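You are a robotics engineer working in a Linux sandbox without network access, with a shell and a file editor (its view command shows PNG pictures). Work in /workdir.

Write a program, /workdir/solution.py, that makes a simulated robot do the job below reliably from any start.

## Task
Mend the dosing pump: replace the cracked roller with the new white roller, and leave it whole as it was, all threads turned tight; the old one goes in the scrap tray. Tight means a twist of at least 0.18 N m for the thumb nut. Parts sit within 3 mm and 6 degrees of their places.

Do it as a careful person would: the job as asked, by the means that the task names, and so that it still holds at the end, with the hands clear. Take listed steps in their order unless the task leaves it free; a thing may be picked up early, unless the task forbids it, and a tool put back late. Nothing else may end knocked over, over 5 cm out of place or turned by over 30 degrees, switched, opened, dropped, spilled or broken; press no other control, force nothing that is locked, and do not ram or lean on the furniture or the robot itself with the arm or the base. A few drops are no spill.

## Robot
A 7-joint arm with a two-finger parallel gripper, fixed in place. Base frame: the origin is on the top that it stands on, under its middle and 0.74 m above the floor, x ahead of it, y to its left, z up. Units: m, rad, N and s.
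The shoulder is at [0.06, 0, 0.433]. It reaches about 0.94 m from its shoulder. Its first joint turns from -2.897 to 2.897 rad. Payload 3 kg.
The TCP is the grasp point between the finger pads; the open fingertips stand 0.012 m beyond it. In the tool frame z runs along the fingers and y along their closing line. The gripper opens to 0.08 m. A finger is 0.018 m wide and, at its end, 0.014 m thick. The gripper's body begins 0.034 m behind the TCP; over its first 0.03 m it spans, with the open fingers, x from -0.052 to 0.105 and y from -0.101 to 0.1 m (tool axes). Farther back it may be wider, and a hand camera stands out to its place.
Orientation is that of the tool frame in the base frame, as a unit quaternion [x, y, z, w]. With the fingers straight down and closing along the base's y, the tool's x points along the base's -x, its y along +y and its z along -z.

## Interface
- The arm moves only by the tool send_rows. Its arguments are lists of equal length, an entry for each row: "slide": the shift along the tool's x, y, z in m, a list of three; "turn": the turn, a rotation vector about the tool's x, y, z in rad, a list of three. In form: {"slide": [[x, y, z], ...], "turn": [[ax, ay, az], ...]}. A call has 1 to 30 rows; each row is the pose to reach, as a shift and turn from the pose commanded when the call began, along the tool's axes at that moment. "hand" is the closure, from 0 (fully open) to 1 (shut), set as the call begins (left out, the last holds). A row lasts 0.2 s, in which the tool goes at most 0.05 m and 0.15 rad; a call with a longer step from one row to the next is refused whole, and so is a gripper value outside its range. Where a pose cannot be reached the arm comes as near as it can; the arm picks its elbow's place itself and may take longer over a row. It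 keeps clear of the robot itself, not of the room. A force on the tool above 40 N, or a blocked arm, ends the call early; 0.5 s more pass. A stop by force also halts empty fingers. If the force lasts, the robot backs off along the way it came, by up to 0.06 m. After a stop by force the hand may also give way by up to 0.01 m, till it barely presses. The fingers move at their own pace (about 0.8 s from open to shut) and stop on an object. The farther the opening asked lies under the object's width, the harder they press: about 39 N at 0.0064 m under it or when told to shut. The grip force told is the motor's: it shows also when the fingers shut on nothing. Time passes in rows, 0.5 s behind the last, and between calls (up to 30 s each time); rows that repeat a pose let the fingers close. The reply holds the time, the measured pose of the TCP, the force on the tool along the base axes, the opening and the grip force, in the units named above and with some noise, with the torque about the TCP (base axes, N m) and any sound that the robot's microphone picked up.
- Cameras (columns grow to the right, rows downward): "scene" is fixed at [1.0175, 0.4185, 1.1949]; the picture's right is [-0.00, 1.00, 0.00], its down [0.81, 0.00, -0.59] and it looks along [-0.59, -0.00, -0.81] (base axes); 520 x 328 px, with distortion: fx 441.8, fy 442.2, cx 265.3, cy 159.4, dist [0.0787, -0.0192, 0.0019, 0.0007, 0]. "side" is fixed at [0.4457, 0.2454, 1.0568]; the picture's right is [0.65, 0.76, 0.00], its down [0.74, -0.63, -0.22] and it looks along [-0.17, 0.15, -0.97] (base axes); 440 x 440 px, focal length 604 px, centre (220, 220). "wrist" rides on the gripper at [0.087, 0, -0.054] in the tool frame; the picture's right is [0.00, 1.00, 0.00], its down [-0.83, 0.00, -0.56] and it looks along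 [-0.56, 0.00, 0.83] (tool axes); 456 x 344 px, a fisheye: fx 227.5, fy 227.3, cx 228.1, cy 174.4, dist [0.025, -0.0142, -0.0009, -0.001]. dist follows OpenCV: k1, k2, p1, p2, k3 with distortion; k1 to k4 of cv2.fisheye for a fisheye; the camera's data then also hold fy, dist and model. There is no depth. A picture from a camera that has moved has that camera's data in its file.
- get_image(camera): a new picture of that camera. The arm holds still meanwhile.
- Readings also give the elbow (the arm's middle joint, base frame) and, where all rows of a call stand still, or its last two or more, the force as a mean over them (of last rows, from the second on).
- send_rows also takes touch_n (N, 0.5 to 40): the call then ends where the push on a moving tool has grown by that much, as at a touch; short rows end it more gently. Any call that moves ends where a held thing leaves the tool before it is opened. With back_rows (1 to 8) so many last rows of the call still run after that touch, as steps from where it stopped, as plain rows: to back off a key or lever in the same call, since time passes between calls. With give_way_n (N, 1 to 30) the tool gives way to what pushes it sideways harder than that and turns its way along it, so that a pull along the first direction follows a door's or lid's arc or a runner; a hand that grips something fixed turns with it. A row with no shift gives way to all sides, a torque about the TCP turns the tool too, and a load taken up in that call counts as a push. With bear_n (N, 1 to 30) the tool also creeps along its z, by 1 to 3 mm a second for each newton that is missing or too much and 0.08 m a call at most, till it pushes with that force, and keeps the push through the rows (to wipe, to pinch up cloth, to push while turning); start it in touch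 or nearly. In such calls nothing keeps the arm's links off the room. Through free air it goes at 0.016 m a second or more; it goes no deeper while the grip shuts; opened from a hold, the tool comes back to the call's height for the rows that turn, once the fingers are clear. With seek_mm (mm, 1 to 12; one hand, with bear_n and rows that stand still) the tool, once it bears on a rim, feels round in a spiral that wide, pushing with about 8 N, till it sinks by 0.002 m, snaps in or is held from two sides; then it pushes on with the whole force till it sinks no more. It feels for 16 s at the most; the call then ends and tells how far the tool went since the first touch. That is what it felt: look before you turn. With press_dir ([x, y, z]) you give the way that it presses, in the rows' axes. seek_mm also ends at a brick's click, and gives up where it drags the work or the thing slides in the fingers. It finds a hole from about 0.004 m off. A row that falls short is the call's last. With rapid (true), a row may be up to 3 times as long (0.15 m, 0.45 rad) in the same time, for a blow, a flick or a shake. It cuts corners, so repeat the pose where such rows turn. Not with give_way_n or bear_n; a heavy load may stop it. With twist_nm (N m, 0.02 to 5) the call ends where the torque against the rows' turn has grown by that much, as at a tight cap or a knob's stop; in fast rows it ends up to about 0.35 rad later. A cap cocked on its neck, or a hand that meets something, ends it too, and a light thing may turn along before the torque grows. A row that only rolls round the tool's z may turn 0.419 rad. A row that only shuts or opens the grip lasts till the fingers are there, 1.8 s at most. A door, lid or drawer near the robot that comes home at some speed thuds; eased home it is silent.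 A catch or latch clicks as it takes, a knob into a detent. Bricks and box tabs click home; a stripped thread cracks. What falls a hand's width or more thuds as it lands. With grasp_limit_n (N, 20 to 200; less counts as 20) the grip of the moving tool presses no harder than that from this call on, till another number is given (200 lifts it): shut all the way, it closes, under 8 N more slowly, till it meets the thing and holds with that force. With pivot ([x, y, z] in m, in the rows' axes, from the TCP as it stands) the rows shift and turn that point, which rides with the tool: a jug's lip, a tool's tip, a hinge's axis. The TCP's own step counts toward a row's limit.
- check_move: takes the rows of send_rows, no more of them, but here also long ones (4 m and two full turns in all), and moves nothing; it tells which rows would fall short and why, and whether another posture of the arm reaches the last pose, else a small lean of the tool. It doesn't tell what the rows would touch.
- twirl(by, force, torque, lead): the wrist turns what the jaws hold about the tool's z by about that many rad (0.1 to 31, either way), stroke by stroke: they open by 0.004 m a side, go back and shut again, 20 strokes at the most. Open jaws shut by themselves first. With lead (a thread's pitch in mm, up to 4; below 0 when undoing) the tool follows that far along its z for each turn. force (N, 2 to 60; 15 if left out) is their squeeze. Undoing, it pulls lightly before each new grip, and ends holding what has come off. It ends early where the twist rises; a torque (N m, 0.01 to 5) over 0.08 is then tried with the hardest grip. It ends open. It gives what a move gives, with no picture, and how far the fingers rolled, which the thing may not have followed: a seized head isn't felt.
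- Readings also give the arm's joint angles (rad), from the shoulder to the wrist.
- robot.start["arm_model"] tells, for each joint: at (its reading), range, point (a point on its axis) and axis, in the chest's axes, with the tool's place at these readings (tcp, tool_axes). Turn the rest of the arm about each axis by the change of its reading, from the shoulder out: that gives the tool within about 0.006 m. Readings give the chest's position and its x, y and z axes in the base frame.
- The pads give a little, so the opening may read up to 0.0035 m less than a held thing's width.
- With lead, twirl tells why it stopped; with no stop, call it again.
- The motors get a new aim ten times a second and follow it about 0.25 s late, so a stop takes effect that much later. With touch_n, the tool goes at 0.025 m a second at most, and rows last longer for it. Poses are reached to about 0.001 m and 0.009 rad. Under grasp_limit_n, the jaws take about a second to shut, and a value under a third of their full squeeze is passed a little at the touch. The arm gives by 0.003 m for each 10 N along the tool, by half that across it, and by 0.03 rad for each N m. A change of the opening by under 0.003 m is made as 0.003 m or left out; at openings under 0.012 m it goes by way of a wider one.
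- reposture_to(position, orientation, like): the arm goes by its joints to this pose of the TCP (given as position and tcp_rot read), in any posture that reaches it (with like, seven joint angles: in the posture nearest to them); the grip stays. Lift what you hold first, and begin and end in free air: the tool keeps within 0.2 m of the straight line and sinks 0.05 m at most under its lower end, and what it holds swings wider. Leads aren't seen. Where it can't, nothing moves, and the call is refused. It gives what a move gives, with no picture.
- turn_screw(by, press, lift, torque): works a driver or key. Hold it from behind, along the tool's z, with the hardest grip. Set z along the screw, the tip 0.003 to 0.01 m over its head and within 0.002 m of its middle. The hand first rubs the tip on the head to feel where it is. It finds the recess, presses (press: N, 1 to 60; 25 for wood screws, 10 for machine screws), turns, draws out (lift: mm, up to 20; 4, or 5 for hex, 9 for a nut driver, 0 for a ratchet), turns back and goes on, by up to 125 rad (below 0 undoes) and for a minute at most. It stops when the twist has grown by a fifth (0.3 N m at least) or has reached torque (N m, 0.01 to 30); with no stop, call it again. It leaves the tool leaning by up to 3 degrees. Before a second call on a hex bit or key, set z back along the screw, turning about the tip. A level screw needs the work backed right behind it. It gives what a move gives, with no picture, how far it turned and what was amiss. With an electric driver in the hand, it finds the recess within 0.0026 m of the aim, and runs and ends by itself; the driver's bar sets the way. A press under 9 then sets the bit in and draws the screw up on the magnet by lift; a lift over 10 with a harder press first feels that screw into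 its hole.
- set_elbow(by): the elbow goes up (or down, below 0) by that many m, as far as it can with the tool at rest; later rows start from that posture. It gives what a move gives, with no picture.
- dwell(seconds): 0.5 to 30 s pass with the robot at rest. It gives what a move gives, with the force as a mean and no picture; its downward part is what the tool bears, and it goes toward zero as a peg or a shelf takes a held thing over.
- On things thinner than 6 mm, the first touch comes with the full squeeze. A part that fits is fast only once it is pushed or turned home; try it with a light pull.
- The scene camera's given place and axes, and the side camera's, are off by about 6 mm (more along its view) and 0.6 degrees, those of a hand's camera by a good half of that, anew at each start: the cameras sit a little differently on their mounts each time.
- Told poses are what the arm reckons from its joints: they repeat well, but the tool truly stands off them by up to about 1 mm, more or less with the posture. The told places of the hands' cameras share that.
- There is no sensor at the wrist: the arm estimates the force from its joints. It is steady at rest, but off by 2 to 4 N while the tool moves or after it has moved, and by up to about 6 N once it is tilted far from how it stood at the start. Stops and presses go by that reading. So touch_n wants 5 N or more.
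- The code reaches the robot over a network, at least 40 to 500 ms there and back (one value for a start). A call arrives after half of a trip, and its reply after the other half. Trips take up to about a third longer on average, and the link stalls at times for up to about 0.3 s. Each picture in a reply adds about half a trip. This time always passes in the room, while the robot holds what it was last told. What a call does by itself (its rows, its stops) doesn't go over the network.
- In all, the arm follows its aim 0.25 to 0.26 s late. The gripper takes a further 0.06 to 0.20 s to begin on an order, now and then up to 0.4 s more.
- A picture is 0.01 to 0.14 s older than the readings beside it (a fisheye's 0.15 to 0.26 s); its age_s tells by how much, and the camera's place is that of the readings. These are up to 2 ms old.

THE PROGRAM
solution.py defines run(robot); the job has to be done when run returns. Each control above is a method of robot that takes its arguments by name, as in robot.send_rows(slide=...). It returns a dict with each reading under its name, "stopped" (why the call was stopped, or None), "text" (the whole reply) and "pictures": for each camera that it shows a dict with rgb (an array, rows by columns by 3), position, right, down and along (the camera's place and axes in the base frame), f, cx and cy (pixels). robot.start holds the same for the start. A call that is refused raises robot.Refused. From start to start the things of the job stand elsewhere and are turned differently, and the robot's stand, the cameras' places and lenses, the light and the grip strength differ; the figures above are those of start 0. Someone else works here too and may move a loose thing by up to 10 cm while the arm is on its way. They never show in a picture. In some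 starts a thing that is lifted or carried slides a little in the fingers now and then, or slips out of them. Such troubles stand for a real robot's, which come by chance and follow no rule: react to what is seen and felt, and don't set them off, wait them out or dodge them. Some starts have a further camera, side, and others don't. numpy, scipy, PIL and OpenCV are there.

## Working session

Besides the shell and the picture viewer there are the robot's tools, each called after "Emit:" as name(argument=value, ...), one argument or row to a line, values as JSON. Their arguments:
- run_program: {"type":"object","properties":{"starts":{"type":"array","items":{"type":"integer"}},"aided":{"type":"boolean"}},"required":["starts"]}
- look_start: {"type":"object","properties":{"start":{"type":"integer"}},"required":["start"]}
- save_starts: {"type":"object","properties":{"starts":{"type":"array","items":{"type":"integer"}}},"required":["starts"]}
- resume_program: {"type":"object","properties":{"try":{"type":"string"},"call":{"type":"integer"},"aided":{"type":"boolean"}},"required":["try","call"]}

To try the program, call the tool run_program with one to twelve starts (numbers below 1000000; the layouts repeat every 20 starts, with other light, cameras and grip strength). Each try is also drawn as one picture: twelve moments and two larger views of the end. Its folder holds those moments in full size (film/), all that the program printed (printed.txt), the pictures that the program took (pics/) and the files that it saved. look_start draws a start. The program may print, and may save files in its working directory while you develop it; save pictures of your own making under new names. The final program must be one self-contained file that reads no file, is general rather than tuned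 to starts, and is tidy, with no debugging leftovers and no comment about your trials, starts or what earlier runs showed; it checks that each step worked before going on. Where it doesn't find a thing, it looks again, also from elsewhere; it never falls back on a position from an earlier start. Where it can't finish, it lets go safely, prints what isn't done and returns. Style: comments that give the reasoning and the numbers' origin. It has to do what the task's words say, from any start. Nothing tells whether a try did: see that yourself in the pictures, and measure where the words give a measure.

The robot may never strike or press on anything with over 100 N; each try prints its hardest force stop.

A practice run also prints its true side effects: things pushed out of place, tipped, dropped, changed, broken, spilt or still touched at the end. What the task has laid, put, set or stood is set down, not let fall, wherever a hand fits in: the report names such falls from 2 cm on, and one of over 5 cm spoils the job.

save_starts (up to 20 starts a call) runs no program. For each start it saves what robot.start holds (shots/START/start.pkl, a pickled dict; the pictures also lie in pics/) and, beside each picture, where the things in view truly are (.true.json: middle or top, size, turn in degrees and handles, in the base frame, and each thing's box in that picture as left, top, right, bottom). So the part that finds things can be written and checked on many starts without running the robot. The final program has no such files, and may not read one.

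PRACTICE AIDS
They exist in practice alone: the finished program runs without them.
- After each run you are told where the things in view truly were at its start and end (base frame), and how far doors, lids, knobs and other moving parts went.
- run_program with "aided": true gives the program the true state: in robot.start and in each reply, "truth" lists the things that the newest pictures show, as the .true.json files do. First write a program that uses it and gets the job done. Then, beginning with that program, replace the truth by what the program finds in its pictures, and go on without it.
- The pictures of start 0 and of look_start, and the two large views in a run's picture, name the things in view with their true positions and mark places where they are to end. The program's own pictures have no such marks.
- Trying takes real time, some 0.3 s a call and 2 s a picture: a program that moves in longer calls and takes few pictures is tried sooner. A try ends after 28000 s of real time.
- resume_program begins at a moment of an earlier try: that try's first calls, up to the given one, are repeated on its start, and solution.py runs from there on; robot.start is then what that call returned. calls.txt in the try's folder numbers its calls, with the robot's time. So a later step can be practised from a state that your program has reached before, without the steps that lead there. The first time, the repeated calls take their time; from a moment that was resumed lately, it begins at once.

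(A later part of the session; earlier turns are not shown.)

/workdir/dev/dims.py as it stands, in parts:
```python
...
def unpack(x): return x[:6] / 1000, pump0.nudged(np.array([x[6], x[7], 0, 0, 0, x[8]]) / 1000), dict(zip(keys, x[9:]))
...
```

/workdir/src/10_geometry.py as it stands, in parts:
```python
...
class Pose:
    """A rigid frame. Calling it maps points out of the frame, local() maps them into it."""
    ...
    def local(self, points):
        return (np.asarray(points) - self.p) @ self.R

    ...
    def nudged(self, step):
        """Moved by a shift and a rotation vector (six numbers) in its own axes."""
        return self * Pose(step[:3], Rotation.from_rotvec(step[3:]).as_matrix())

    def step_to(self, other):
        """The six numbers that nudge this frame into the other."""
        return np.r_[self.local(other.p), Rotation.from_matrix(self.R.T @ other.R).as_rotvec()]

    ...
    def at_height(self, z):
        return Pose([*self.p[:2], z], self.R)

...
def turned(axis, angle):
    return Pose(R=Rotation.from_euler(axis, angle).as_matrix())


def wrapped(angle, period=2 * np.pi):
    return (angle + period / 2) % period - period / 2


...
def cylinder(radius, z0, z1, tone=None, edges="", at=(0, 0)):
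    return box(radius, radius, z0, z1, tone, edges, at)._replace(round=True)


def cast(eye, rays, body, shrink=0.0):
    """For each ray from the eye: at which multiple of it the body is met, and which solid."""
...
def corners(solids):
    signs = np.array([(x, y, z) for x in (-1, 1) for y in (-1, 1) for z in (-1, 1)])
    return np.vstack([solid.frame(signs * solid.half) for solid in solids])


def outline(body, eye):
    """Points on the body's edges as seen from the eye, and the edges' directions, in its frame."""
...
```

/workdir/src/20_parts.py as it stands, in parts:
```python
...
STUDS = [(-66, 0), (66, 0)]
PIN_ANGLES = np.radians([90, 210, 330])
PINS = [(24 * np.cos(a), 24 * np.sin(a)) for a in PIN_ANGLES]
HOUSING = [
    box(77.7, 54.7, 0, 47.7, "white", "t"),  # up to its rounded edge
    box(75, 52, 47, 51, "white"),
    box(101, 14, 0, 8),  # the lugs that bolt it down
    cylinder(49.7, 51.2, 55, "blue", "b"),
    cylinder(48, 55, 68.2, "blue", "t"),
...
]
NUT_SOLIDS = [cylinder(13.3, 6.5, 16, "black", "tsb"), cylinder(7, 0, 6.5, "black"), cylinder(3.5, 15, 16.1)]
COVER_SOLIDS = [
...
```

View /workdir/v/m.png

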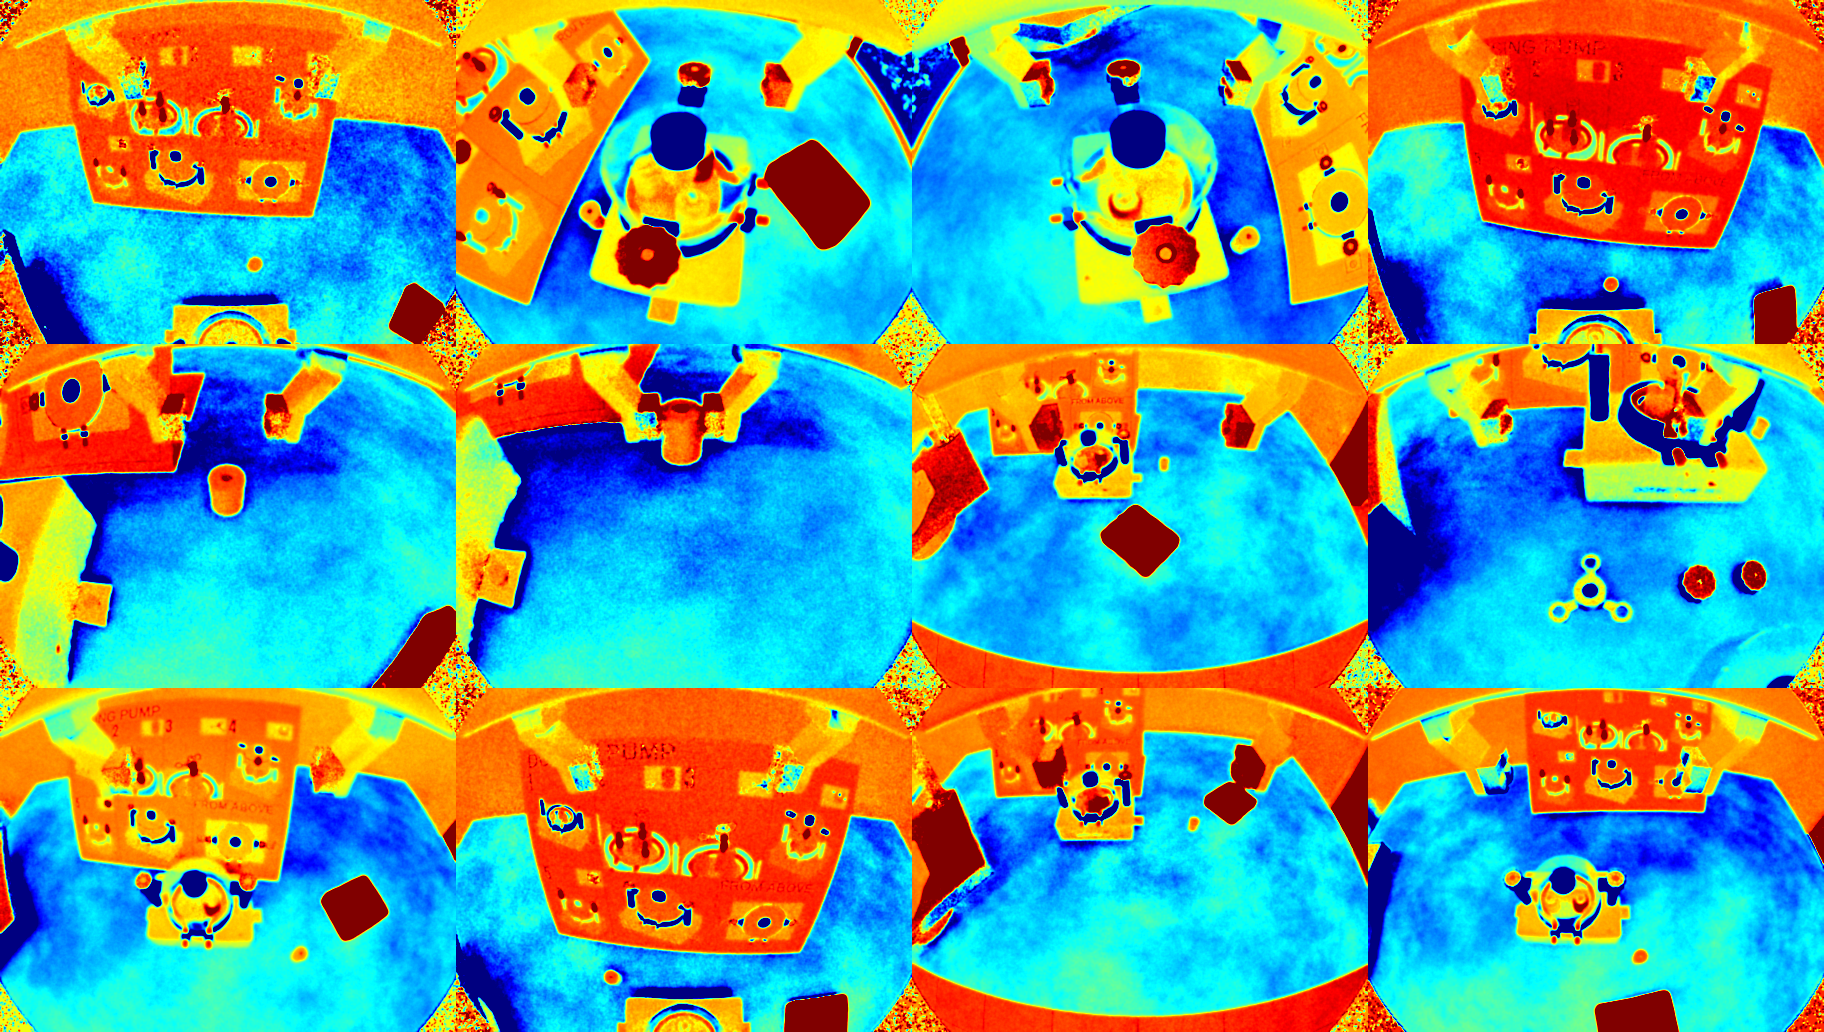

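```bash
cd /workdir && python - <<'E'
s=open('src/20_parts.py').read()
s=s[:s.index('NUT_SOLIDS =')]
s+='''
# tone: the colour to look for; mark: the height (m) of the patch that shows it; period: the turn
# after which it looks the same (0: round); top, width: of what the fingers take hold of, in m.
Kind = namedtuple("Kind", "solids tone mark period top width", defaults=(0, 0))

NUT = Kind([
    cylinder(13.3, 6.5, 16, "black", "tsb"),
    cylinder(7, 0, 6.5, "black"),
    cylinder(3.5, 15, 16.1),
], "black", 0.012, 0, 0.016, 0.027)
COVER = Kind([
    cylinder(14.7, 43.2, 58, "blue", "tsb"),  # knob
    cylinder(47.3, 0, 42.2),  # clear
    *[cylinder(10.1, 37.8, 42, "blue", "tb", stud) for stud in STUDS],
    *[cylinder(4, 41, 42.1, None, "t", stud) for stud in STUDS],
    *[box(10, 10.1, 37.8, 42, "blue", at=(x, 0)) for x in (-56, 56)],
], "blue", 0.052, np.pi, 0.058, 0.030)
SPIDER = Kind([
    cylinder(10.8, 0, 18, "black", "tsb"),
    cylinder(4, 17, 18.1, None, "t"),
    *[cylinder(7.7, 0, 5.2, "black", "tb", pin) for pin in PINS],
    *[cylinder(4, 4, 5.3, None, "t", pin) for pin in PINS],
    *[box(6, 3.5, 0, 5.2, "black", at=0.6 * np.array(pin), yaw=a) for pin, a in zip(PINS, PIN_ANGLES)],
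], "black", 0.007, 2 * np.pi / 3, 0.018, 0.022)
NEW_ROLLER, OLD_ROLLER = (Kind([
    cylinder(10, 0, 26, tone, "tsb"),
    cylinder(4, -0.1, 26.1, None, "tb"),
], tone, 0.013, 0, 0.026, 0.020) for tone in ("white", "brown"))
TRAY = Kind([box(55, 45, 0, 22, "red", "t")], "red", 0.011, np.pi)

# The leaflet is a card that leans back by 28 degrees from its foot line. Only its lower part is
# seen against the table; the solid behind it stands for the rest and for its prop.
LEANING = turned("x", np.radians(90 - 28))
LEAFLET = Kind([solid._replace(frame=LEANING * solid.frame) for solid in (
    box(210, 45, -1, 0, "thing", at=(0, 45)),
    box(210, 150, -60, -1, at=(0, 180)),
)], "thing", 0.0, 2 * np.pi)

NUT_SEATS = [Pose(MM * np.array([*stud, 111])) for stud in STUDS]
COVER_SEAT = Pose([0, 0, 0.069])
SPIDER_SEAT = Pose([0, 0, 0.086])
ROLLER_SEATS = [Pose(MM * np.array([*pin, 60])) for pin in PINS]


def placed(kind, seat):
    return [solid._replace(frame=seat * solid.frame) for solid in kind.solids]


SHUT_PUMP = Kind(HOUSING + placed(COVER, COVER_SEAT) + placed(NUT, NUT_SEATS[0]) + placed(NUT, NUT_SEATS[1]),
                 "blue", 0.121, np.pi)


def hand_solids(opening):
    """The fingers and the gripper's body, in the tool frame."""
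    pad = opening / 2 / MM
    return [
        *[box(9, 7, -10, 12, at=(0, side * (pad + 7))) for side in (-1, 1)],
        *[box(12, 14, -36, -8, at=(0, side * (pad + 18))) for side in (-1, 1)],
        box(19, 101, -60, -34),
        box(23, 101, -107, -60),
        box(16, 16, -80, -44, at=(-36, 0)),
    ]
'''
open('src/20_parts.py','w').write(s)
E
cat > src/30_vision.py <<'E'


# ------------------------------------------------------------------ seeing

def ramp(value, low, high):
    return np.clip((value - low) / (high - low), 0, 1)


class View:
    """One picture with its camera. known lists the bodies that may hide what is looked for."""

    def __init__(self, picture, mount=Pose(), known=()):
        self.rgb = np.asarray(picture["rgb"], np.float32)
        self.size = np.array(self.rgb.shape[1::-1])
        axes = np.array([picture["right"], picture["down"], picture["along"]]).T
        self.told = Pose(picture["position"], Rotation.from_matrix(axes).as_matrix())
        self.camera = self.told * mount
        self.focal = np.array([picture["f"], picture.get("fy", picture["f"])])
        self.centre = np.array([picture["cx"], picture["cy"]])
        self.dist = np.array(picture.get("dist", np.zeros(5)), float)
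        self.fisheye = picture.get("model") == "fisheye"
        self.known = list(known)

    def project(self, points, camera=None):
        q, k = (camera or self.camera).local(points), self.dist
        off_axis = np.hypot(q[..., 0], q[..., 1]) + 1e-12
        angle = np.arctan2(off_axis, q[..., 2])
        if self.fisheye:
            radius = angle * np.polyval([*k[3::-1], 1], np.minimum(angle, 1.4) ** 2)
        else:  # the tangential terms stay under a pixel, and these cameras only give first guesses
            flat = np.tan(np.minimum(angle, 1.0))
            radius = flat * np.polyval([k[1], k[0], 1], flat ** 2)
        return q[..., :2] * (radius / off_axis)[..., None] * self.focal + self.centre

    def rays(self, pixels):
        flat = ((np.reshape(pixels, (-1, 1, 2)) - self.centre) / self.focal).astype(float)
        undistort = cv2.fisheye.undistortPoints if self.fisheye else cv2.undistortPoints
        flat = undistort(flat, np.eye(3), self.dist)[:, 0]
        return np.c_[flat, np.ones(len(flat))] @ self.camera.R.T

    def on_plane(self, pixels, height):
        rays = self.rays(pixels)
        return self.camera.p + rays * (height - self.camera.p[2]) / np.minimum(rays[:, 2:], -1e-3)

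    def shows(self, pixels, border=0):
        inside = ((pixels >= border) & (pixels <= self.size - 1 - border)).all(-1)
        # The fisheye's image circle ends a little beyond 1 rad off its axis.
        return inside & (np.linalg.norm((pixels - self.centre) / self.focal, axis=-1) < 1.0)

    def depth_of(self, bodies, rays, shrink):
        return np.min([np.full(len(rays), np.inf)]
                      + [cast(self.camera.p, rays, body, shrink)[0] for body in bodies], axis=0)

    @cached_property
    def tones(self):
        """How well each pixel fits each colour class, 0 to 1. Colours are taken as log ratios to
        the green table top, which cancels exposure, colour cast and most of a shadow."""
        smooth = np.log(cv2.GaussianBlur(self.rgb, (0, 0), 0.7) + 4)
        r, g, b = smooth.transpose(2, 0, 1)
        green = (g - (r + b) / 2 > 0.1) & (np.abs(b - r) < 0.45) & (g - b < 0.4) & (g > np.log(45))
        table = np.median(smooth[green], 0) if green.mean() > 0.03 else np.log([115, 135, 117])
        r, g, b = (smooth - table).transpose(2, 0, 1)
        brightest = np.maximum(np.maximum(r, g), b)
        lit = ramp(brightest, -1.9, -1.5)  # darker pixels have no hue to speak of
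        blue = ramp(b - r, 0.3, 0.55) * lit
        red = ramp(r + b - 2 * g, 0.45, 0.7) * ramp(r - g, 0.4, 0.55) * lit
        brown = ramp(g - b, 0.35, 0.6) * ramp(r - g, 0.25, 0.4) * (1 - red) * lit
        grey = (1 - blue) * (1 - red) * (1 - brown)
        black = ramp(2 * np.clip(r - g, -0.1, 0.1) - brightest, 0.6, 0.9) * grey
        white = ramp(r - g, 0.04, 0.11) * ramp(brightest, -1.1, -0.7) * grey
        tones = dict(blue=blue, red=red, brown=brown, black=black, white=white)
        return dict(tones, thing=np.minimum(sum(tones.values()), 1))

    def tone_at(self, tone, pixels):
        x, y = np.clip(np.round(pixels), 0, self.size - 1).astype(int).T
        return self.tones[tone][y, x]


class Patch:
    """The part of a picture round a thing's supposed place, to compare drawings of it with."""

    def __init__(self, view, kind, pose):
        self.view, self.kind = view, kind
        extent = view.project(pose(corners([solid for solid in kind.solids if solid.tone])))
        low, high = extent.min(0), extent.max(0)
        margin = 0.2 * (high - low).max() + 3
        step = max(1, round(np.sqrt(np.prod(high - low + 2 * margin) / 3000)))
        grid = np.dstack(np.meshgrid(*[np.arange(int(a - margin), b + margin, step) for a, b in zip(low, high)]))
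        self.shape, pixels = grid.shape[:2], grid.reshape(-1, 2)
        self.rays = view.rays(pixels)
        self.screen = np.where(view.shows(pixels), view.depth_of(view.known, self.rays, -1.5 * MM), 0)
        self.tones = {solid.tone: view.tone_at(solid.tone, pixels) for solid in kind.solids if solid.tone}

    def likeness(self, pose):
        """0 to 1: the thing's colours are where they should be, and end where it does."""
        depth, which = cast(self.view.camera.p, self.rays, Body(self.kind.solids, pose))
        seen, drawn = depth <= self.screen, which >= 0
        drawn_tone = np.array([solid.tone or "" for solid in self.kind.solids] + [""])[which]
        shares = [(values[seen & (drawn_tone == tone)].sum() + 0.1) / ((seen & (drawn_tone == tone)).sum() + 1)
                  for tone, values in self.tones.items()]
        toned = drawn_tone != ""
        grown = cv2.dilate(toned.reshape(self.shape).astype(np.uint8), np.ones((5, 5))).ravel() > 0
        rim = grown & seen & ~drawn
        spill = (self.tones[self.kind.tone][rim].sum() + 0.5) / (rim.sum() + 1)
        in_sight = min(1, (seen & toned).sum() / (0.6 * toned.sum() + 1))
        return np.prod(shares) ** (1 / len(shares)) * (1 - spill) * in_sight

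    def climb(self, pose):
        """Slides and turns the drawing on the table till it matches best."""
        reach = np.abs(corners(self.kind.solids)[:, :2]).max()
        best = self.likeness(pose)
        for step in reach / np.array([5, 10, 20, 40]):
            moves = [Pose(sign * step * axis) for axis in np.eye(3)[:2] for sign in (-1, 1)]
            moves += [turned("z", sign * step / reach) for sign in (-1, 1) if self.kind.period]
            for _ in range(5):
                tries = [Pose(pose.p + move.p, move.R @ pose.R) for move in moves]
                scores = [self.likeness(other) for other in tries]
                if max(scores) <= best:
                    break
                best, pose = max(scores), tries[int(np.argmax(scores))]
        return best, pose


def blob_guesses(view, kind):
    """For each blob of the kind's colour and of a likely size, the poses that it might stand for."""
    mask = view.tones[kind.tone] > 0.5
    pixels = np.argwhere(mask)[:, ::-1]
    if len(pixels):
        mask[mask] = view.shows(pixels) & np.isinf(view.depth_of(view.known, view.rays(pixels), -3 * MM))
    mask = cv2.morphologyEx(mask.astype(np.uint8), cv2.MORPH_OPEN, np.ones((3, 3)))
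    _, _, stats, middles = cv2.connectedComponentsWithStats(mask, connectivity=4)
    for area, middle in zip(stats[1:, cv2.CC_STAT_AREA], middles[1:]):
        place = Pose(view.on_plane(middle, kind.mark)[0]).at_height(0)
        frame = np.ptp(view.project(place(corners(kind.solids))), axis=0).prod()
        if 0.006 * frame < area < 2 * frame:
            yield [place * turned("z", yaw) for yaw in np.arange(0, kind.period or 0.1, np.radians(15))]


def foot_guesses(view, kind):
    """The same for the leaflet: any long straight end of the bare table may be a part of its foot."""
    table = cv2.morphologyEx((view.tones["thing"] < 0.5).astype(np.uint8), cv2.MORPH_OPEN, np.ones((3, 3)))
    half = kind.solids[0].half[0]
    for contour in cv2.findContours(table, cv2.RETR_LIST, cv2.CHAIN_APPROX_NONE)[0]:
        ground = np.clip(view.on_plane(contour, 0)[:, :2], -2, 2).astype(np.float32)
        polygon = cv2.approxPolyDP(ground, 0.008, True)[:, 0]
        for a, b in zip(polygon, np.roll(polygon, -1, 0)):
            if 0.12 < np.linalg.norm(b - a) < 2.3 * half:
                along = turned("z", np.arctan2(*(a - b)[::-1]))
                yield [Pose([*end, 0]) * along * Pose([x, 0, 0]) for end, x in ((a, -half), (b, half))]


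def matches(view, kind):
    """Where on the table a thing of this kind may stand: (likeness, pose), the best first."""
    found = []
    for guesses in (foot_guesses if kind is LEAFLET else blob_guesses)(view, kind):
        if np.linalg.norm(guesses[0].p) < 1.2:  # beyond that it is nothing the arm could meet
            patch = Patch(view, kind, guesses[0])
            score, pose = max(((patch.likeness(guess), guess) for guess in guesses), key=lambda pair: pair[0])
            found.append((score, pose))
    found.sort(key=lambda pair: -pair[0])
    found = [Patch(view, kind, pose).climb(pose) for score, pose in found[:4] if score > 0.1]
    return sorted(found, key=lambda pair: -pair[0])


Edges = namedtuple("Edges", "points pixels normals weights")


def find_edges(view, body, reach):
    """Looks across each visible edge of the body, reach pixels each way, for the step in colour."""
    points, tangents = outline(body, view.camera.p)
    pixels = view.project(body.pose(points))
    rays = body.pose(points) - view.camera.p
    seen = (view.shows(pixels, 6) & (view.depth_of([body], rays, 0.2 * MM) > 1)
            & (view.depth_of(view.known, rays, -1 * MM) > 1))
    along = view.project(body.pose(points + 1e-4 * tangents)) - pixels
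    along /= np.linalg.norm(along, axis=1, keepdims=True) + 1e-12
    normals = along[:, ::-1] * (1, -1)
    steps = np.arange(-reach - 1, reach + 1.01, 0.25)
    lines = pixels[:, None] + steps[:, None] * normals[:, None]
    colours = np.mean([cv2.remap(view.rgb, (lines + k * along[:, None]).astype(np.float32), None, cv2.INTER_CUBIC)
                       for k in (-1, 0, 1)], axis=0)
    slope = np.linalg.norm(colours[:, 6:] - colours[:, :-6], axis=2)
    left, mid, right, steps = slope[:, :-2], slope[:, 1:-1], slope[:, 2:], steps[4:-4]
    peaks = mid * (mid >= left) * (mid > right) * np.exp(-0.5 * (steps / reach) ** 2)
    at = np.arange(len(points)), peaks.argmax(1)
    bend = np.minimum(left[at] - 2 * mid[at] + right[at], -1e-6)
    offsets = steps[at[1]] + 0.125 * (left[at] - right[at]) / bend  # the peak of a parabola
    seen &= peaks[at] > 8  # the grain makes smaller steps
    return Edges(points[seen], (pixels + offsets[:, None] * normals)[seen], normals[seen],
                 np.minimum(mid[at] / 40, 1)[seen])


def fit(views, solids, unpack, spread, reaches):
    """Finds the numbers x, each expected within its spread of 0, that lay the solids' edges on those
    in the pictures. unpack(x) gives the body's pose and the cameras'. Also returns the share of
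    edges that then agree."""
    def misses(x):
        pose, cameras = unpack(x)
        return np.concatenate([((view.project(pose(e.points), camera) - e.pixels) * e.normals).sum(1)
                               for view, camera, e in zip(views, cameras, edges)])

    spread = np.asarray(spread) + 1e-9
    x = np.zeros(len(spread))
    for reach in reaches:
        pose, cameras = unpack(x)
        for view, camera in zip(views, cameras):
            view.camera = camera
        edges = [find_edges(view, Body(solids, pose), reach) for view in views]
        miss = misses(x)
        slopes = np.array([misses(x + step) - miss for step in 1e-5 * np.eye(len(x))]).T / 1e-5
        change = np.zeros(len(x))
        for _ in range(4):  # reweighted least squares: edges of other things count for little
            weights = np.concatenate([e.weights for e in edges]) / (1 + (4 * (miss + slopes @ change) / reach) ** 2)
            change = -np.linalg.solve(slopes.T * weights @ slopes + np.diag(spread ** -2),
                                      slopes.T @ (weights * miss) + x / spread ** 2)
        x = x + change
    return x, (np.abs(misses(x)) < 0.8).sum() / (len(miss) + 10)


def fit_pose(view, body, spread, reaches=(4, 3, 2, 2, 1.5)):
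    x, agreement = fit([view], body.solids, lambda x: (body.pose.nudged(x), [view.camera]), spread, reaches)
    return body.pose.nudged(x), agreement
E
cat > dev/lib.py <<'E'
import glob, pickle, json, time, sys
for f in sorted(glob.glob('/workdir/src/[123]*.py')): exec(compile(open(f).read(), f, 'exec'))
np.set_printoptions(precision=2, suppress=True, linewidth=200)
def load(f): return pickle.load(open(f,'rb'))
def tpose(t):
    p=Pose([*t['centre'][:2],t['foot_top_z'][0]])*turned('z',np.radians(t['yaw']))
    if t['name']=='roller spider': p=p*Pose([0,-.006,0])
    return p
def truths(truth,name): return [tpose(t) for t in truth if t['name']==name and 'centre' in t]
def err(p,t,period=0): return np.r_[(p.p-t.p)*1000, np.degrees(wrapped(p.yaw-t.yaw,period)) if period else 0]
def draw(view,bodies,sc=2,edges=None):
    im=cv2.resize(view.rgb.astype(np.uint8)[:,:,::-1],None,fx=sc,fy=sc,interpolation=cv2.INTER_CUBIC)
    for b in bodies:
        b=Body([s._replace(edges=s.edges or ('tb' if not s.round else 't')) for s in b.solids],b.pose) if not any(s.edges for s in b.solids) else b
        P=b.pose(outline(b,view.camera.p)[0]); ok=view.depth_of([b],P-view.camera.p,.0002)>1
        for x,y in (view.project(P[ok])+.5)*sc-.5: cv2.circle(im,(int(round(x)),int(round(y))),1,(0,255,255),-1)
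    return np.ascontiguousarray(im[::-1,::-1]) if view.fisheye else im
def sheet(ims,cols,name='v/m.png'):
    h=max(i.shape[0] for i in ims); w=max(i.shape[1] for i in ims)
    ims=[np.pad(i,((0,h-i.shape[0]),(0,w-i.shape[1]),(0,0))) for i in ims]
    while len(ims)%cols: ims.append(np.zeros_like(ims[0]))
    cv2.imwrite(name,np.vstack([np.hstack(ims[i:i+cols]) for i in range(0,len(ims),cols)]))
E
cat > dev/t_pump.py <<'E'
exec(open('dev/lib.py').read())
for s in sorted(int(f.split('/')[1]) for f in glob.glob('shots/*/start.pkl')):
    d=load(f'shots/{s}/start.pkl'); T=truths(json.load(open(f'shots/{s}/pics/000_scene.true.json'))['things'],'pump cover')[0].at_height(0); out=f'{s:3d}'
    for c,p in d['pictures'].items():
        t0=time.time(); v=View(p,known=[Body(hand_solids(.08),Pose(d['position'],Rotation.from_quat(d['tcp_rot']).as_matrix()))]); M=matches(v,SHUT_PUMP)
        good=[m for m in M if np.linalg.norm(m[1].p-T.p)<.04]; bad=[m[0] for m in M if np.linalg.norm(m[1].p-T.p)>=.04]
        out+=f' | {c} '+(f'{good[0][0]:.2f} '+' '.join(f'{x:4.0f}' for x in err(good[0][1],T,np.pi)[[0,1,3]]) if good else ' '*19)+f' bad {max(bad+[0]):.2f} {time.time()-t0:.1f}s'
    print(out)
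E
python dev/t_pump.py
```

```text
  0 | scene 0.75  -18    1    0 bad 0.23 0.6s | wrist                     bad 0.00 0.0s | side 0.83   -2   -9    0 bad 0.29 0.5s
  1 | scene 0.75    5   -6    0 bad 0.29 0.7s | wrist 0.85    9    6    0 bad 0.40 0.6s | side 0.81   -3   -3    0 bad 0.30 0.4s
  2 | scene 0.85    5  -15    0 bad 0.27 0.4s | wrist 0.70    1   -3   -1 bad 0.26 0.5s | side 0.78    4    6    0 bad 0.00 0.1s
  3 | scene 0.78   12   16    0 bad 0.42 0.8s | wrist 0.76    4    1    0 bad 0.00 0.4s | side 0.81   -2   -1    0 bad 0.23 0.6s
  4 | scene 0.77  -13  -27    1 bad 0.28 0.8s | wrist 0.78   -1   -4    0 bad 0.46 0.6s | side 0.73   -9    2    0 bad 0.48 0.6s
  5 | scene 0.88   -0   -1    0 bad 0.34 0.7s | wrist 0.79   -2   -3    1 bad 0.26 0.4s | side 0.80   -4   -0    0 bad 0.28 0.5s
  6 | scene 0.77  -11   -5   -1 bad 0.44 0.6s | wrist 0.75   -0    0   -1 bad 0.61 0.7s | side 0.81   -5    5    0 bad 0.44 0.8s
  7 | scene 0.82    7   11    0 bad 0.32 0.4s | wrist 0.71   -4    0   -1 bad 0.34 0.6s | side 0.80    1   -0    0 bad 0.00 0.1s
  8 | scene 0.82   -6    1    2 bad 0.36 0.8s | wrist 0.67    0    0   -1 bad 0.31 0.2s | side 0.75    5   -5    0 bad 0.00 0.1s
  9 | scene 0.85    2  -14    1 bad 0.15 0.5s | wrist 0.80    0   -1    1 bad 0.34 0.3s | side 0.78   -7    1    1 bad 0.00 0.1s
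 10 | scene 0.77    4   19    0 bad 0.34 0.4s | wrist 0.82    1   -2    0 bad 0.37 0.5s | side 0.87   -5    7    0 bad 0.28 0.5s
 11 | scene 0.80    5   -9   -0 bad 0.22 0.6s | wrist 0.83    4    1    0 bad 0.21 0.8s | side 0.79   -1   -5    0 bad 0.23 0.6s
 12 | scene 0.90   -9   -1    0 bad 0.37 0.6s | wrist                     bad 0.00 0.0s | side 0.78   -5   -6    2 bad 0.45 1.1s
 13 | scene 0.84   -7    3    0 bad 0.37 0.7s | wrist 0.84    2   -0    0 bad 0.30 0.6s | side 0.81  -13   -5    0 bad 0.18 0.2s
 14 | scene 0.86   16   -1    1 bad 0.19 0.4s | wrist                     bad 0.00 0.0s | side 0.84    3    6    0 bad 0.29 0.5s
 15 | scene 0.78   12   -6    0 bad 0.27 0.7s | wrist 0.82   -0   -3    0 bad 0.27 0.5s | side 0.80   -8    3    1 bad 0.47 0.6s
 16 | scene 0.83   -7  -11    0 bad 0.24 0.5s | wrist                     bad 0.00 0.0s | side 0.76   -3   -5    1 bad 0.26 0.3s
 17 | scene 0.81   -1   -4   -1 bad 0.28 0.6s | wrist 0.81   -4    3    0 bad 0.31 0.8s | side 0.83   -8   -2    0 bad 0.26 0.5s
 18 | scene 0.88   13    2    0 bad 0.41 0.7s | wrist                     bad 0.36 0.2s | side 0.87   -1    7    0 bad 0.32 0.6s
 19 | scene 0.83    5   -5    0 bad 0.27 0.6s | wrist 0.80   -1   -3    1 bad 0.25 0.6s | side 0.81   -7  -10    0 bad 0.13 0.4s
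```

```bash
cd /workdir && cat > dev/t_surv.py <<'E'
exec(open('dev/lib.py').read())
ims=[]
for s in (102,104,107,108,109,110,111,113,115,119):
    P=[load(f'runs/010_start{s}/v{i}.pkl') for i in range(7)]
    tr=P[0]['truth']+P[2]['truth']+P[1]['truth']; T=truths(tr,'pump cover')[0].at_height(0)
    hand=lambda p: Body(hand_solids(p['w']),Pose(p['tcp'],p['R']))
    V=[View(p,known=[hand(p)]) for p in P]
    sc,pump=matches(V[0],SHUT_PUMP)[0]
    res=[]
    for flip in (0,np.pi):
        q,a=fit_pose(V[0],Body(SHUT_PUMP.solids,pump*turned('z',flip)),[.005,.005,.003,0,0,.05]); 
        cl=V[0].tone_at('blue',V[0].project(q(np.array([[x,-.056,.068] for x in (-.019,-.016,-.013,.013,.016,.019)])))).mean()
        res.append((cl,a,q))
    res.sort(key=lambda r:-r[0]); pump=res[0][2]
    t0=time.time(); x=np.zeros(12); mount=Pose()
    for idx in ([0,3],[0,3,4],[0,3,4,5,6]):
        vs=[V[i] for i in idx]
        x,ag=fit(vs,SHUT_PUMP.solids,lambda x:(pump.nudged(x[:6]),[(v.told*mount).nudged(x[6:]) for v in vs]),[.01,.01,0,0,0,.05]+[.003]*3+[.006]*3,(8,6,4,3,2,2,1.5))
        pump=pump.nudged(x[:6]); mount=mount.nudged(x[6:])
    print(s,f'{sc:.2f} clamps',[(round(float(r[0]),2),round(float(r[1]),2)) for r in res],'pump',err(pump,T,2*np.pi),'mount',Pose().step_to(mount)*1000,f'{ag:.2f} {time.time()-t0:.1f}s')
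    print('    local',*[ (lambda r: f'{pump.local(r[0].p)*1000}{r[1]:.2f}')(fit_pose(V[i],Body(SHUT_PUMP.solids,pump),[.002,.002,.002,0,0,.02])) for i in (0,3,4,5,6)])
    V=[View(p,mount,[hand(p),Body(SHUT_PUMP.solids,pump)]) for p in P]
    for kind,name in ((LEAFLET,'pump leaflet'),(TRAY,'scrap tray'),(NEW_ROLLER,'white roller')):
        TT=[t for t in truths(tr,name) if t.p[2]<.01][0]; out=f'    {name[-7:]}'
        if kind is LEAFLET: TT=TT*Pose([0,-.0965,0])
        for i in (0,1,2):
            M=matches(V[i],kind); good=[m for m in M if np.linalg.norm(m[1].p-TT.p)<.03]; bad=[m[0] for m in M if np.linalg.norm(m[1].p-TT.p)>=.03]
            out+=f' | '+(f'{good[0][0]:.2f} '+' '.join(f'{x:4.0f}' for x in [*TT.local(good[0][1].p)[:2]*1000,err(good[0][1],TT,kind.period)[3]]) if good else ' '*19)+f' bad {max(bad+[0]):.2f}'
        print(out)
        if kind is LEAFLET:
            for v in V: v.known.append(Body(LEAFLET.solids,TT))
            ims.append(draw(V[2],[Body(LEAFLET.solids,TT)],1))
sheet(ims,4)
E
python dev/t_surv.py
```

```text
102 0.86 clamps [(1.0, 0.81), (0.0, 0.82)] pump [ 0.17  0.07 -2.19 -0.19] mount [ 1.97 -2.49 -0.42  1.48  3.1   7.72] 0.83 0.6s
    local [ 0.04  0.08 -0.74]0.83 [ 0.04  0.11 -0.55]0.82 [ 0.26 -0.12 -0.28]0.79 [0.32 0.   0.45]0.75 [-0.11  0.09  0.06]0.84
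    leaflet | 0.93    5   -9   -0 bad 0.85 |                     bad 0.88 | 0.79    4   -1    0 bad 0.86
    ap tray | 0.96   -1    0   -1 bad 0.00 | 0.93    0   -0   -1 bad 0.00 |                     bad 0.00
     roller | 0.78   -1    0    0 bad 0.46 | 0.82   -3    2    0 bad 0.70 | 0.74   -1    0    0 bad 0.18
104 0.84 clamps [(0.81, 0.84), (0.0, 0.87)] pump [ 0.07 -0.54 -0.72 -0.12] mount [ 1.01 -4.27 -3.23  6.45  5.74  6.5 ] 0.84 0.6s
    local [ 0.07 -0.17 -0.09]0.86 [ 0.   -0.05 -0.18]0.86 [ 0.53  0.07 -0.29]0.76 [-0.    0.21 -0.06]0.79 [-0.15 -0.1   0.17]0.85
    leaflet | 0.92    3   -2    1 bad 0.86 |                     bad 0.92 | 0.92    4   -2    1 bad 0.86
    ap tray | 0.92   -2   -2    1 bad 0.00 | 0.93   -2   -3    1 bad 0.00 | 0.27   16  -22  -78 bad 0.00
     roller | 0.80    2   -2    0 bad 0.30 |                     bad 0.49 | 0.75    1    0    0 bad 0.27
107 0.83 clamps [(0.91, 0.87), (0.0, 0.85)] pump [-0.31  0.53  3.9  -0.03] mount [-1.91  3.05  2.94 -5.26  0.45 -3.39] 0.82 0.6s
    local [ 0.1  -0.23  0.15]0.86 [ 0.01 -0.07  0.12]0.84 [ 0.66  0.07 -0.7 ]0.76 [-0.34  0.08 -0.31]0.70 [-0.06 -0.31  0.25]0.81
    leaflet | 0.91    1   -8    1 bad 0.85 |                     bad 0.86 | 0.75    1   -7   -0 bad 0.81
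    ap tray | 0.94   -5   -0   -1 bad 0.00 | 0.93   -5   -4    1 bad 0.00 | 0.95   -4    2    0 bad 0.00
     roller | 0.61   -1   -2    0 bad 0.32 | 0.80    2   -5    0 bad 0.26 |                     bad 0.27
108 0.83 clamps [(1.0, 0.85), (0.0, 0.87)] pump [-0.25 -0.12 -0.15 -0.06] mount [-1.64  0.68  1.02 -0.59  6.94  0.66] 0.83 0.6s
    local [ 0.2  -0.33 -0.02]0.85 [-0.1   0.22 -0.28]0.86 [ 0.05 -0.   -0.06]0.79 [ 0.2  -0.01  0.49]0.73 [-0.06  0.01 -0.1 ]0.86
    leaflet | 0.92    3   -3    0 bad 0.82 |                     bad 0.89 | 0.95    1   -1    0 bad 0.80
    ap tray | 0.91   -0    2   -0 bad 0.00 | 0.90    1    3    1 bad 0.00 | 0.53  -23    8  -62 bad 0.00
     roller | 0.70   -3   -3    0 bad 0.29 |                     bad 0.74 | 0.75   -0   -1    0 bad 0.00
109 0.86 clamps [(1.0, 0.9), (0.0, 0.85)] pump [-0.83 -0.61  2.29 -0.2 ] mount [ 2.44  0.63  0.04  5.4  -4.95  3.44] 0.81 0.7s
    local [ 0.1  -0.13 -0.06]0.89 [-0.17 -0.03 -0.17]0.86 [-0.01  0.07  0.29]0.80 [-0.04  0.04  0.48]0.71 [ 0.1   0.07 -0.24]0.82
    leaflet | 0.92    5    2    0 bad 0.86 |                     bad 0.92 | 0.92    2   -1    0 bad 0.79
    ap tray | 0.96    1   -1   -1 bad 0.00 | 0.93    3   -2   -3 bad 0.00 |                     bad 0.51
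     roller |                     bad 0.46 |                     bad 0.28 | 0.90    1    1    0 bad 0.00
110 0.82 clamps [(0.99, 0.87), (0.0, 0.86)] pump [-0.31  0.1   1.37 -0.21] mount [-0.07  0.97  0.7   2.52 -0.82  4.64] 0.83 0.7s
    local [ 0.11 -0.19 -0.1 ]0.87 [-0.03  0.03 -0.42]0.89 [0.01 0.03 0.15]0.79 [0.07 0.   0.5 ]0.71 [-0.06  0.15 -0.28]0.87
    leaflet | 0.92   -3    1   -1 bad 0.72 | 0.89    2   -6    2 bad 0.88 | 0.93   -2   -0    0 bad 0.74
    ap tray | 0.96    1   -1    1 bad 0.00 | 0.95    0   -1    0 bad 0.00 |                     bad 0.00
     roller | 0.65   -0    0    0 bad 0.33 | 0.83   -0    1    0 bad 0.22 |                     bad 0.30
111 0.85 clamps [(1.0, 0.88), (0.0, 0.87)] pump [-0.23  0.11 -2.55  0.17] mount [-1.73  0.57  0.83 -0.28  6.5   1.56] 0.84 0.7s
    local [ 0.05  0.03 -0.21]0.87 [ 0.04  0.09 -0.46]0.88 [ 0.01 -0.03  0.04]0.78 [ 0.21 -0.01  0.32]0.76 [-0.16  0.08 -0.06]0.87
    leaflet | 0.92    1   -3    1 bad 0.64 | 0.91   -5   -2   -5 bad 0.82 | 0.91   -1   -3    0 bad 0.84
    ap tray | 0.94   -0    1    0 bad 0.00 | 0.91   -3   -0    3 bad 0.00 |                     bad 0.34
     roller | 0.87   -0    1    0 bad 0.00 | 0.86   -1    2    0 bad 0.47 | 0.81   -1   -1    0 bad 0.00
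113 0.87 clamps [(1.0, 0.88), (0.0, 0.87)] pump [-0.02 -0.08  1.43 -0.  ] mount [ 4.44 -0.61  0.15  5.95  7.61  1.81] 0.84 0.7s
    local [ 0.08 -0.08 -0.48]0.86 [-0.04  0.1  -0.18]0.86 [-0.04  0.04  0.03]0.81 [0.19 0.04 0.33]0.75 [-0.01  0.03 -0.04]0.86
    leaflet | 0.91   -0  -12   -1 bad 0.82 |                     bad 0.91 | 0.92    7   -2    2 bad 0.87
    ap tray | 0.94    1   -1   -2 bad 0.00 | 0.93    3    1    1 bad 0.00 | 0.96    1   -3   -1 bad 0.00
     roller | 0.77   -1    1    0 bad 0.43 | 0.81   -3   -1    0 bad 0.29 | 0.67   -1    1    0 bad 0.00
115 0.85 clamps [(0.9, 0.85), (0.0, 0.87)] pump [-0.48  0.14 -0.93  0.11] mount [-2.43  0.17  1.16 -6.27 -0.99 -4.85] 0.84 0.7s
    local [ 0.02  0.03 -0.52]0.82 [-0.06 -0.03 -0.08]0.87 [ 0.17  0.04 -0.51]0.73 [0.35 0.02 0.42]0.81 [-0.14 -0.05  0.29]0.84
    leaflet | 0.92   -0   -5    0 bad 0.90 | 0.94    8   -4    1 bad 0.89 | 0.94   -1   -2    1 bad 0.88
    ap tray | 0.96   -0    1    1 bad 0.00 | 0.93   -1    1    1 bad 0.00 |                     bad 0.00
     roller |                     bad 0.44 |                     bad 0.41 | 0.66    1    1    0 bad 0.00
119 0.85 clamps [(1.0, 0.85), (0.0, 0.84)] pump [0.58 0.98 2.71 0.04] mount [ 1.22  0.67 -0.06 -0.95  4.25  1.46] 0.82 0.7s
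    local [ 0.26 -0.58  0.88]0.84 [-0.08  0.04 -0.23]0.85 [ 0.03 -0.05  0.01]0.80 [ 0.25 -0.04  0.32]0.72 [-0.01  0.13 -0.07]0.82
    leaflet | 0.90    4   -6    3 bad 0.84 | 0.92    6   20   -7 bad 0.90 | 0.91    0   -1   -0 bad 0.81
    ap tray | 0.97   -3   -3    2 bad 0.00 | 0.93   -0   -3    0 bad 0.00 | 0.95   -1   -4   -2 bad 0.00
     roller | 0.74   -6   -3    0 bad 0.36 |                     bad 0.43 | 0.84   -2   -3    0 bad 0.32
```

View /workdir/v/m.png

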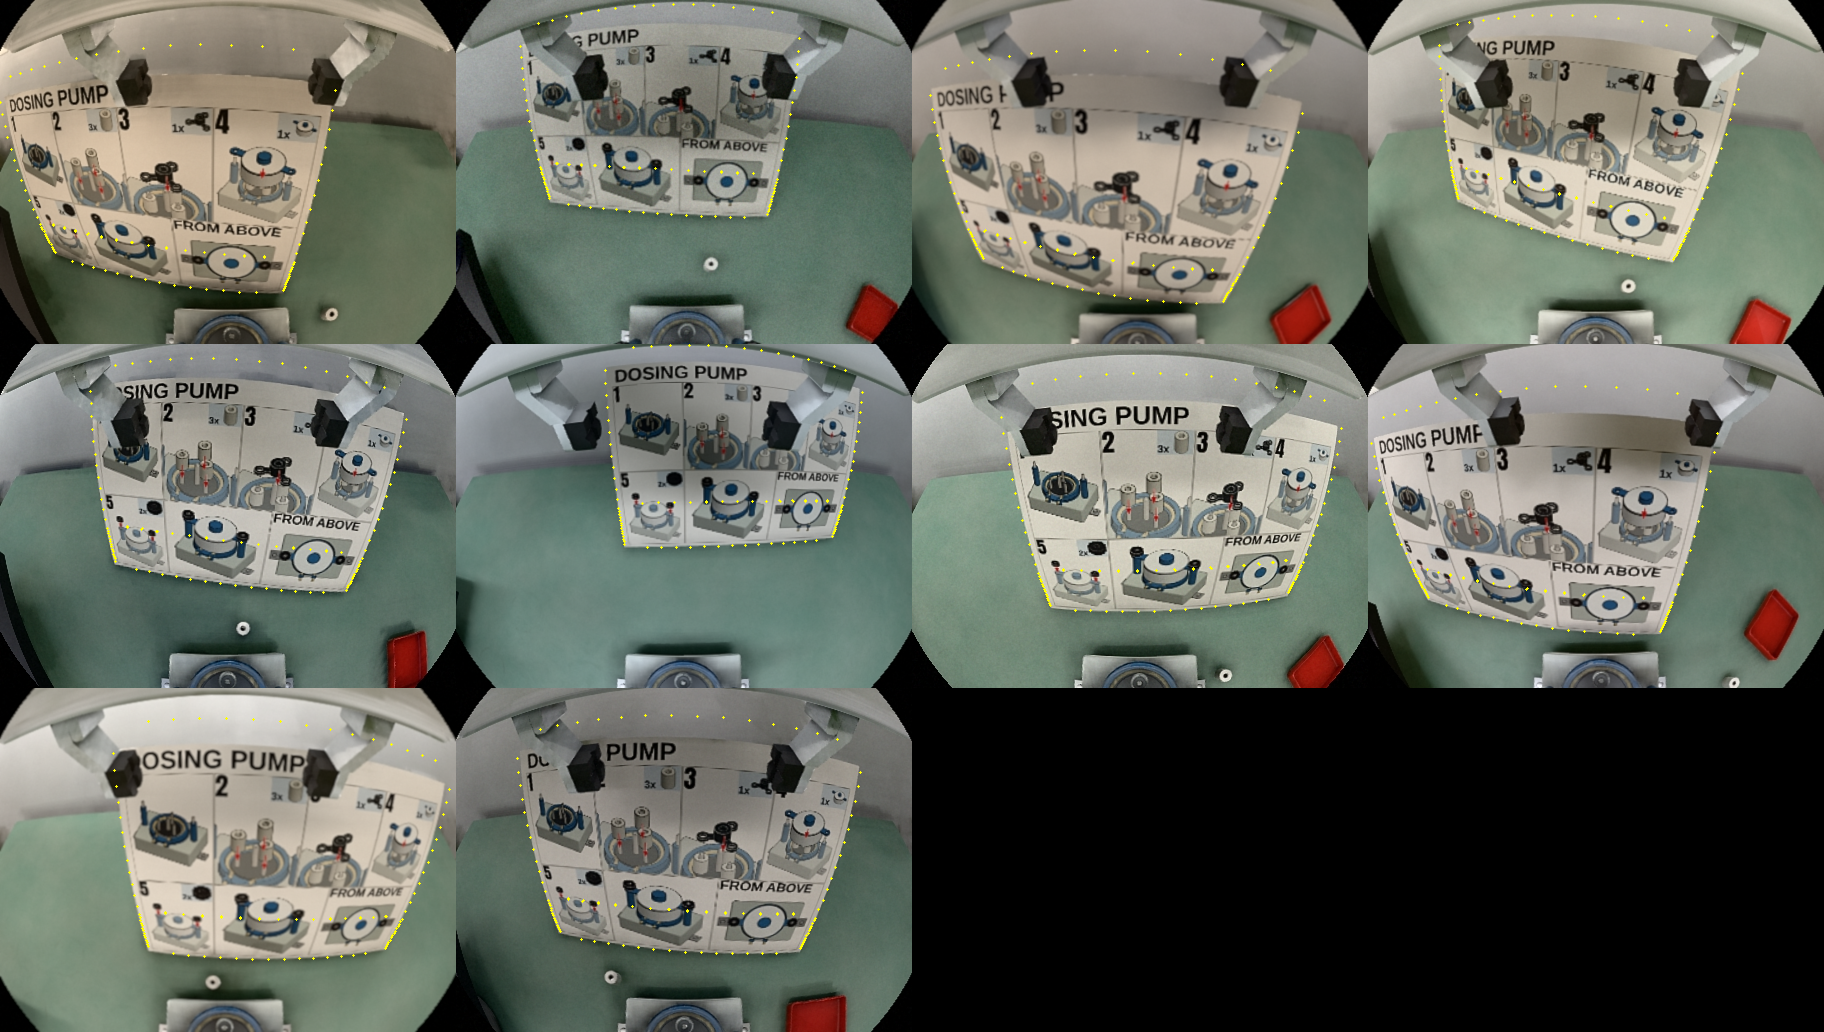

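```bash
cd /workdir && python - <<'E'
s=open('src/20_parts.py').read()
s=s.replace('''    box(210, 45, -1, 0, "thing", at=(0, 45)),
    box(210, 150, -60, -1, at=(0, 180)),''','''    box(210, 70, -1, 0, "thing", at=(0, 70)),
    box(210, 150, -30, -1, at=(0, 150)),''')
open('src/20_parts.py','w').write(s)
s=open('src/30_vision.py').read()
s=s.replace('''        self.screen = np.where(view.shows(pixels), view.depth_of(view.known, self.rays, -1.5 * MM), 0)
        self.tones = {solid.tone: view.tone_at(solid.tone, pixels) for solid in kind.solids if solid.tone}
''','''        self.screen = view.depth_of(view.known, self.rays, -1.5 * MM)
        self.tones = {solid.tone: np.where(view.shows(pixels), view.tone_at(solid.tone, pixels), 0.5)
                      for solid in kind.solids if solid.tone}
''')
open('src/30_vision.py','w').write(s)
E
cat > dev/t_leaf.py <<'E'
exec(open('dev/lib.py').read())
ims=[]
for s in (102,104,107,108,109,110,111,113,115,119):
    P=[load(f'runs/010_start{s}/v{i}.pkl') for i in range(7)]
    tr=P[0]['truth']+P[2]['truth']+P[1]['truth']; T=truths(tr,'pump cover')[0].at_height(0)
    hand=lambda p: Body(hand_solids(p['w']),Pose(p['tcp'],p['R']))
    V=[View(p,known=[hand(p),Body(SHUT_PUMP.solids,T)]) for p in P]
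    TT=truths(tr,'pump leaflet')[0]*Pose([0,-.0965,0]); out=str(s)
    for i in (0,1,2,3):
        M=matches(V[i],LEAFLET); good=[m for m in M if np.linalg.norm(m[1].p-TT.p)<.03]; bad=[m for m in M if np.linalg.norm(m[1].p-TT.p)>=.03]
        out+=f' | '+(f'{good[0][0]:.2f} '+' '.join(f'{x:3.0f}' for x in [*TT.local(good[0][1].p)[:2]*1000,err(good[0][1],TT,6.283)[3]]) if good else ' '*16)+(f' bad {bad[0][0]:.2f} {T.local(bad[0][1].p)[:2]}' if bad else '').ljust(24)
    print(out)
E
python dev/t_leaf.py
```

```text
102 | 0.93   6 -10  -1 bad 0.79 [-0.46  0.28]  |                  bad 0.79 [0.7 0.2]      | 0.83 -11 -15  -5 bad 0.88 [0.18 0.28]    | 0.94  -0  -6  -3 bad 0.78 [0.18 0.19]   
104 | 0.90   7   7   1 bad 0.87 [-0.32  0.03]  | 0.80  23   5  -4 bad 0.76 [0.7  0.17]    | 0.94   8   6   1 bad 0.94 [0.24 0.4 ]    | 0.95   5   7   1 bad 0.79 [0.22 0.29]   
107 | 0.93   8 -13   3 bad 0.92 [-0.42  0.29]  |                  bad 0.87 [-0.73  0.49]  | 0.85  -5 -17  -2 bad 0.77 [-0.44  0.24]  | 0.92  18  -1   8 bad 0.84 [-0.42  0.27] 
108 | 0.93   4  -8   0 bad 0.90 [-0.62  0.55]  |                  bad 0.84 [0.42 0.47]    | 0.95   2  -2   0 bad 0.82 [0.24 0.3 ]    | 0.91  -1 -10  -2 bad 0.81 [0.19 0.2 ]   
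109 | 0.93   3   5   0 bad 0.77 [-0.42  0.09]  |                  bad 0.77 [0.7  0.12]    | 0.93  -1  -4   1 bad 0.78 [0.35 0.31]    | 0.95   3   5   0 bad 0.50 [-0.43  0.07] 
110 |                  bad 0.88 [0.06 0.25]    | 0.78   1  -9   1 bad 0.85 [-0.72  0.48]  | 0.92  -2   0   1 bad 0.77 [-0.18  0.4 ]  | 0.84  -2  -2   0 bad 0.65 [-0.16  0.44] 
111 | 0.95  -1  -4   0 bad 0.75 [-0.59  0.52]  | 0.90  -3  -3  -6 bad 0.61 [0.33 0.33]    | 0.95   1  -4  -0 bad 0.80 [0.41 0.27]    | 0.94   1  -4   0 bad 0.76 [0.38 0.27]   
113 | 0.90   8  -8   0 bad 0.85 [-0.45  0.28]  |                  bad 0.82 [-0.34 -0.  ]  | 0.89   7   1  -0 bad 0.87 [0.2  0.27]    | 0.95   5  -5  -1 bad 0.82 [0.19 0.29]   
115 | 0.95  -4  -9  -0 bad 0.93 [0.38 0.26]    | 0.94  15  -9   1 bad 0.80 [0.68 0.18]    | 0.95  -5  -6   0 bad 0.91 [-0.22  0.32]  | 0.94  -3 -10   1 bad 0.92 [-0.2  0.3]   
119 | 0.92   8  -7   1 bad 0.74 [0.28 0.32]    | 0.91   2  17  -8 bad 0.79 [0.7  0.17]    | 0.93  -1  -2  -0 bad 0.78 [-0.33  0.3 ]  | 0.93   6  -5   2 bad 0.69 [0.27 0.22]   
```

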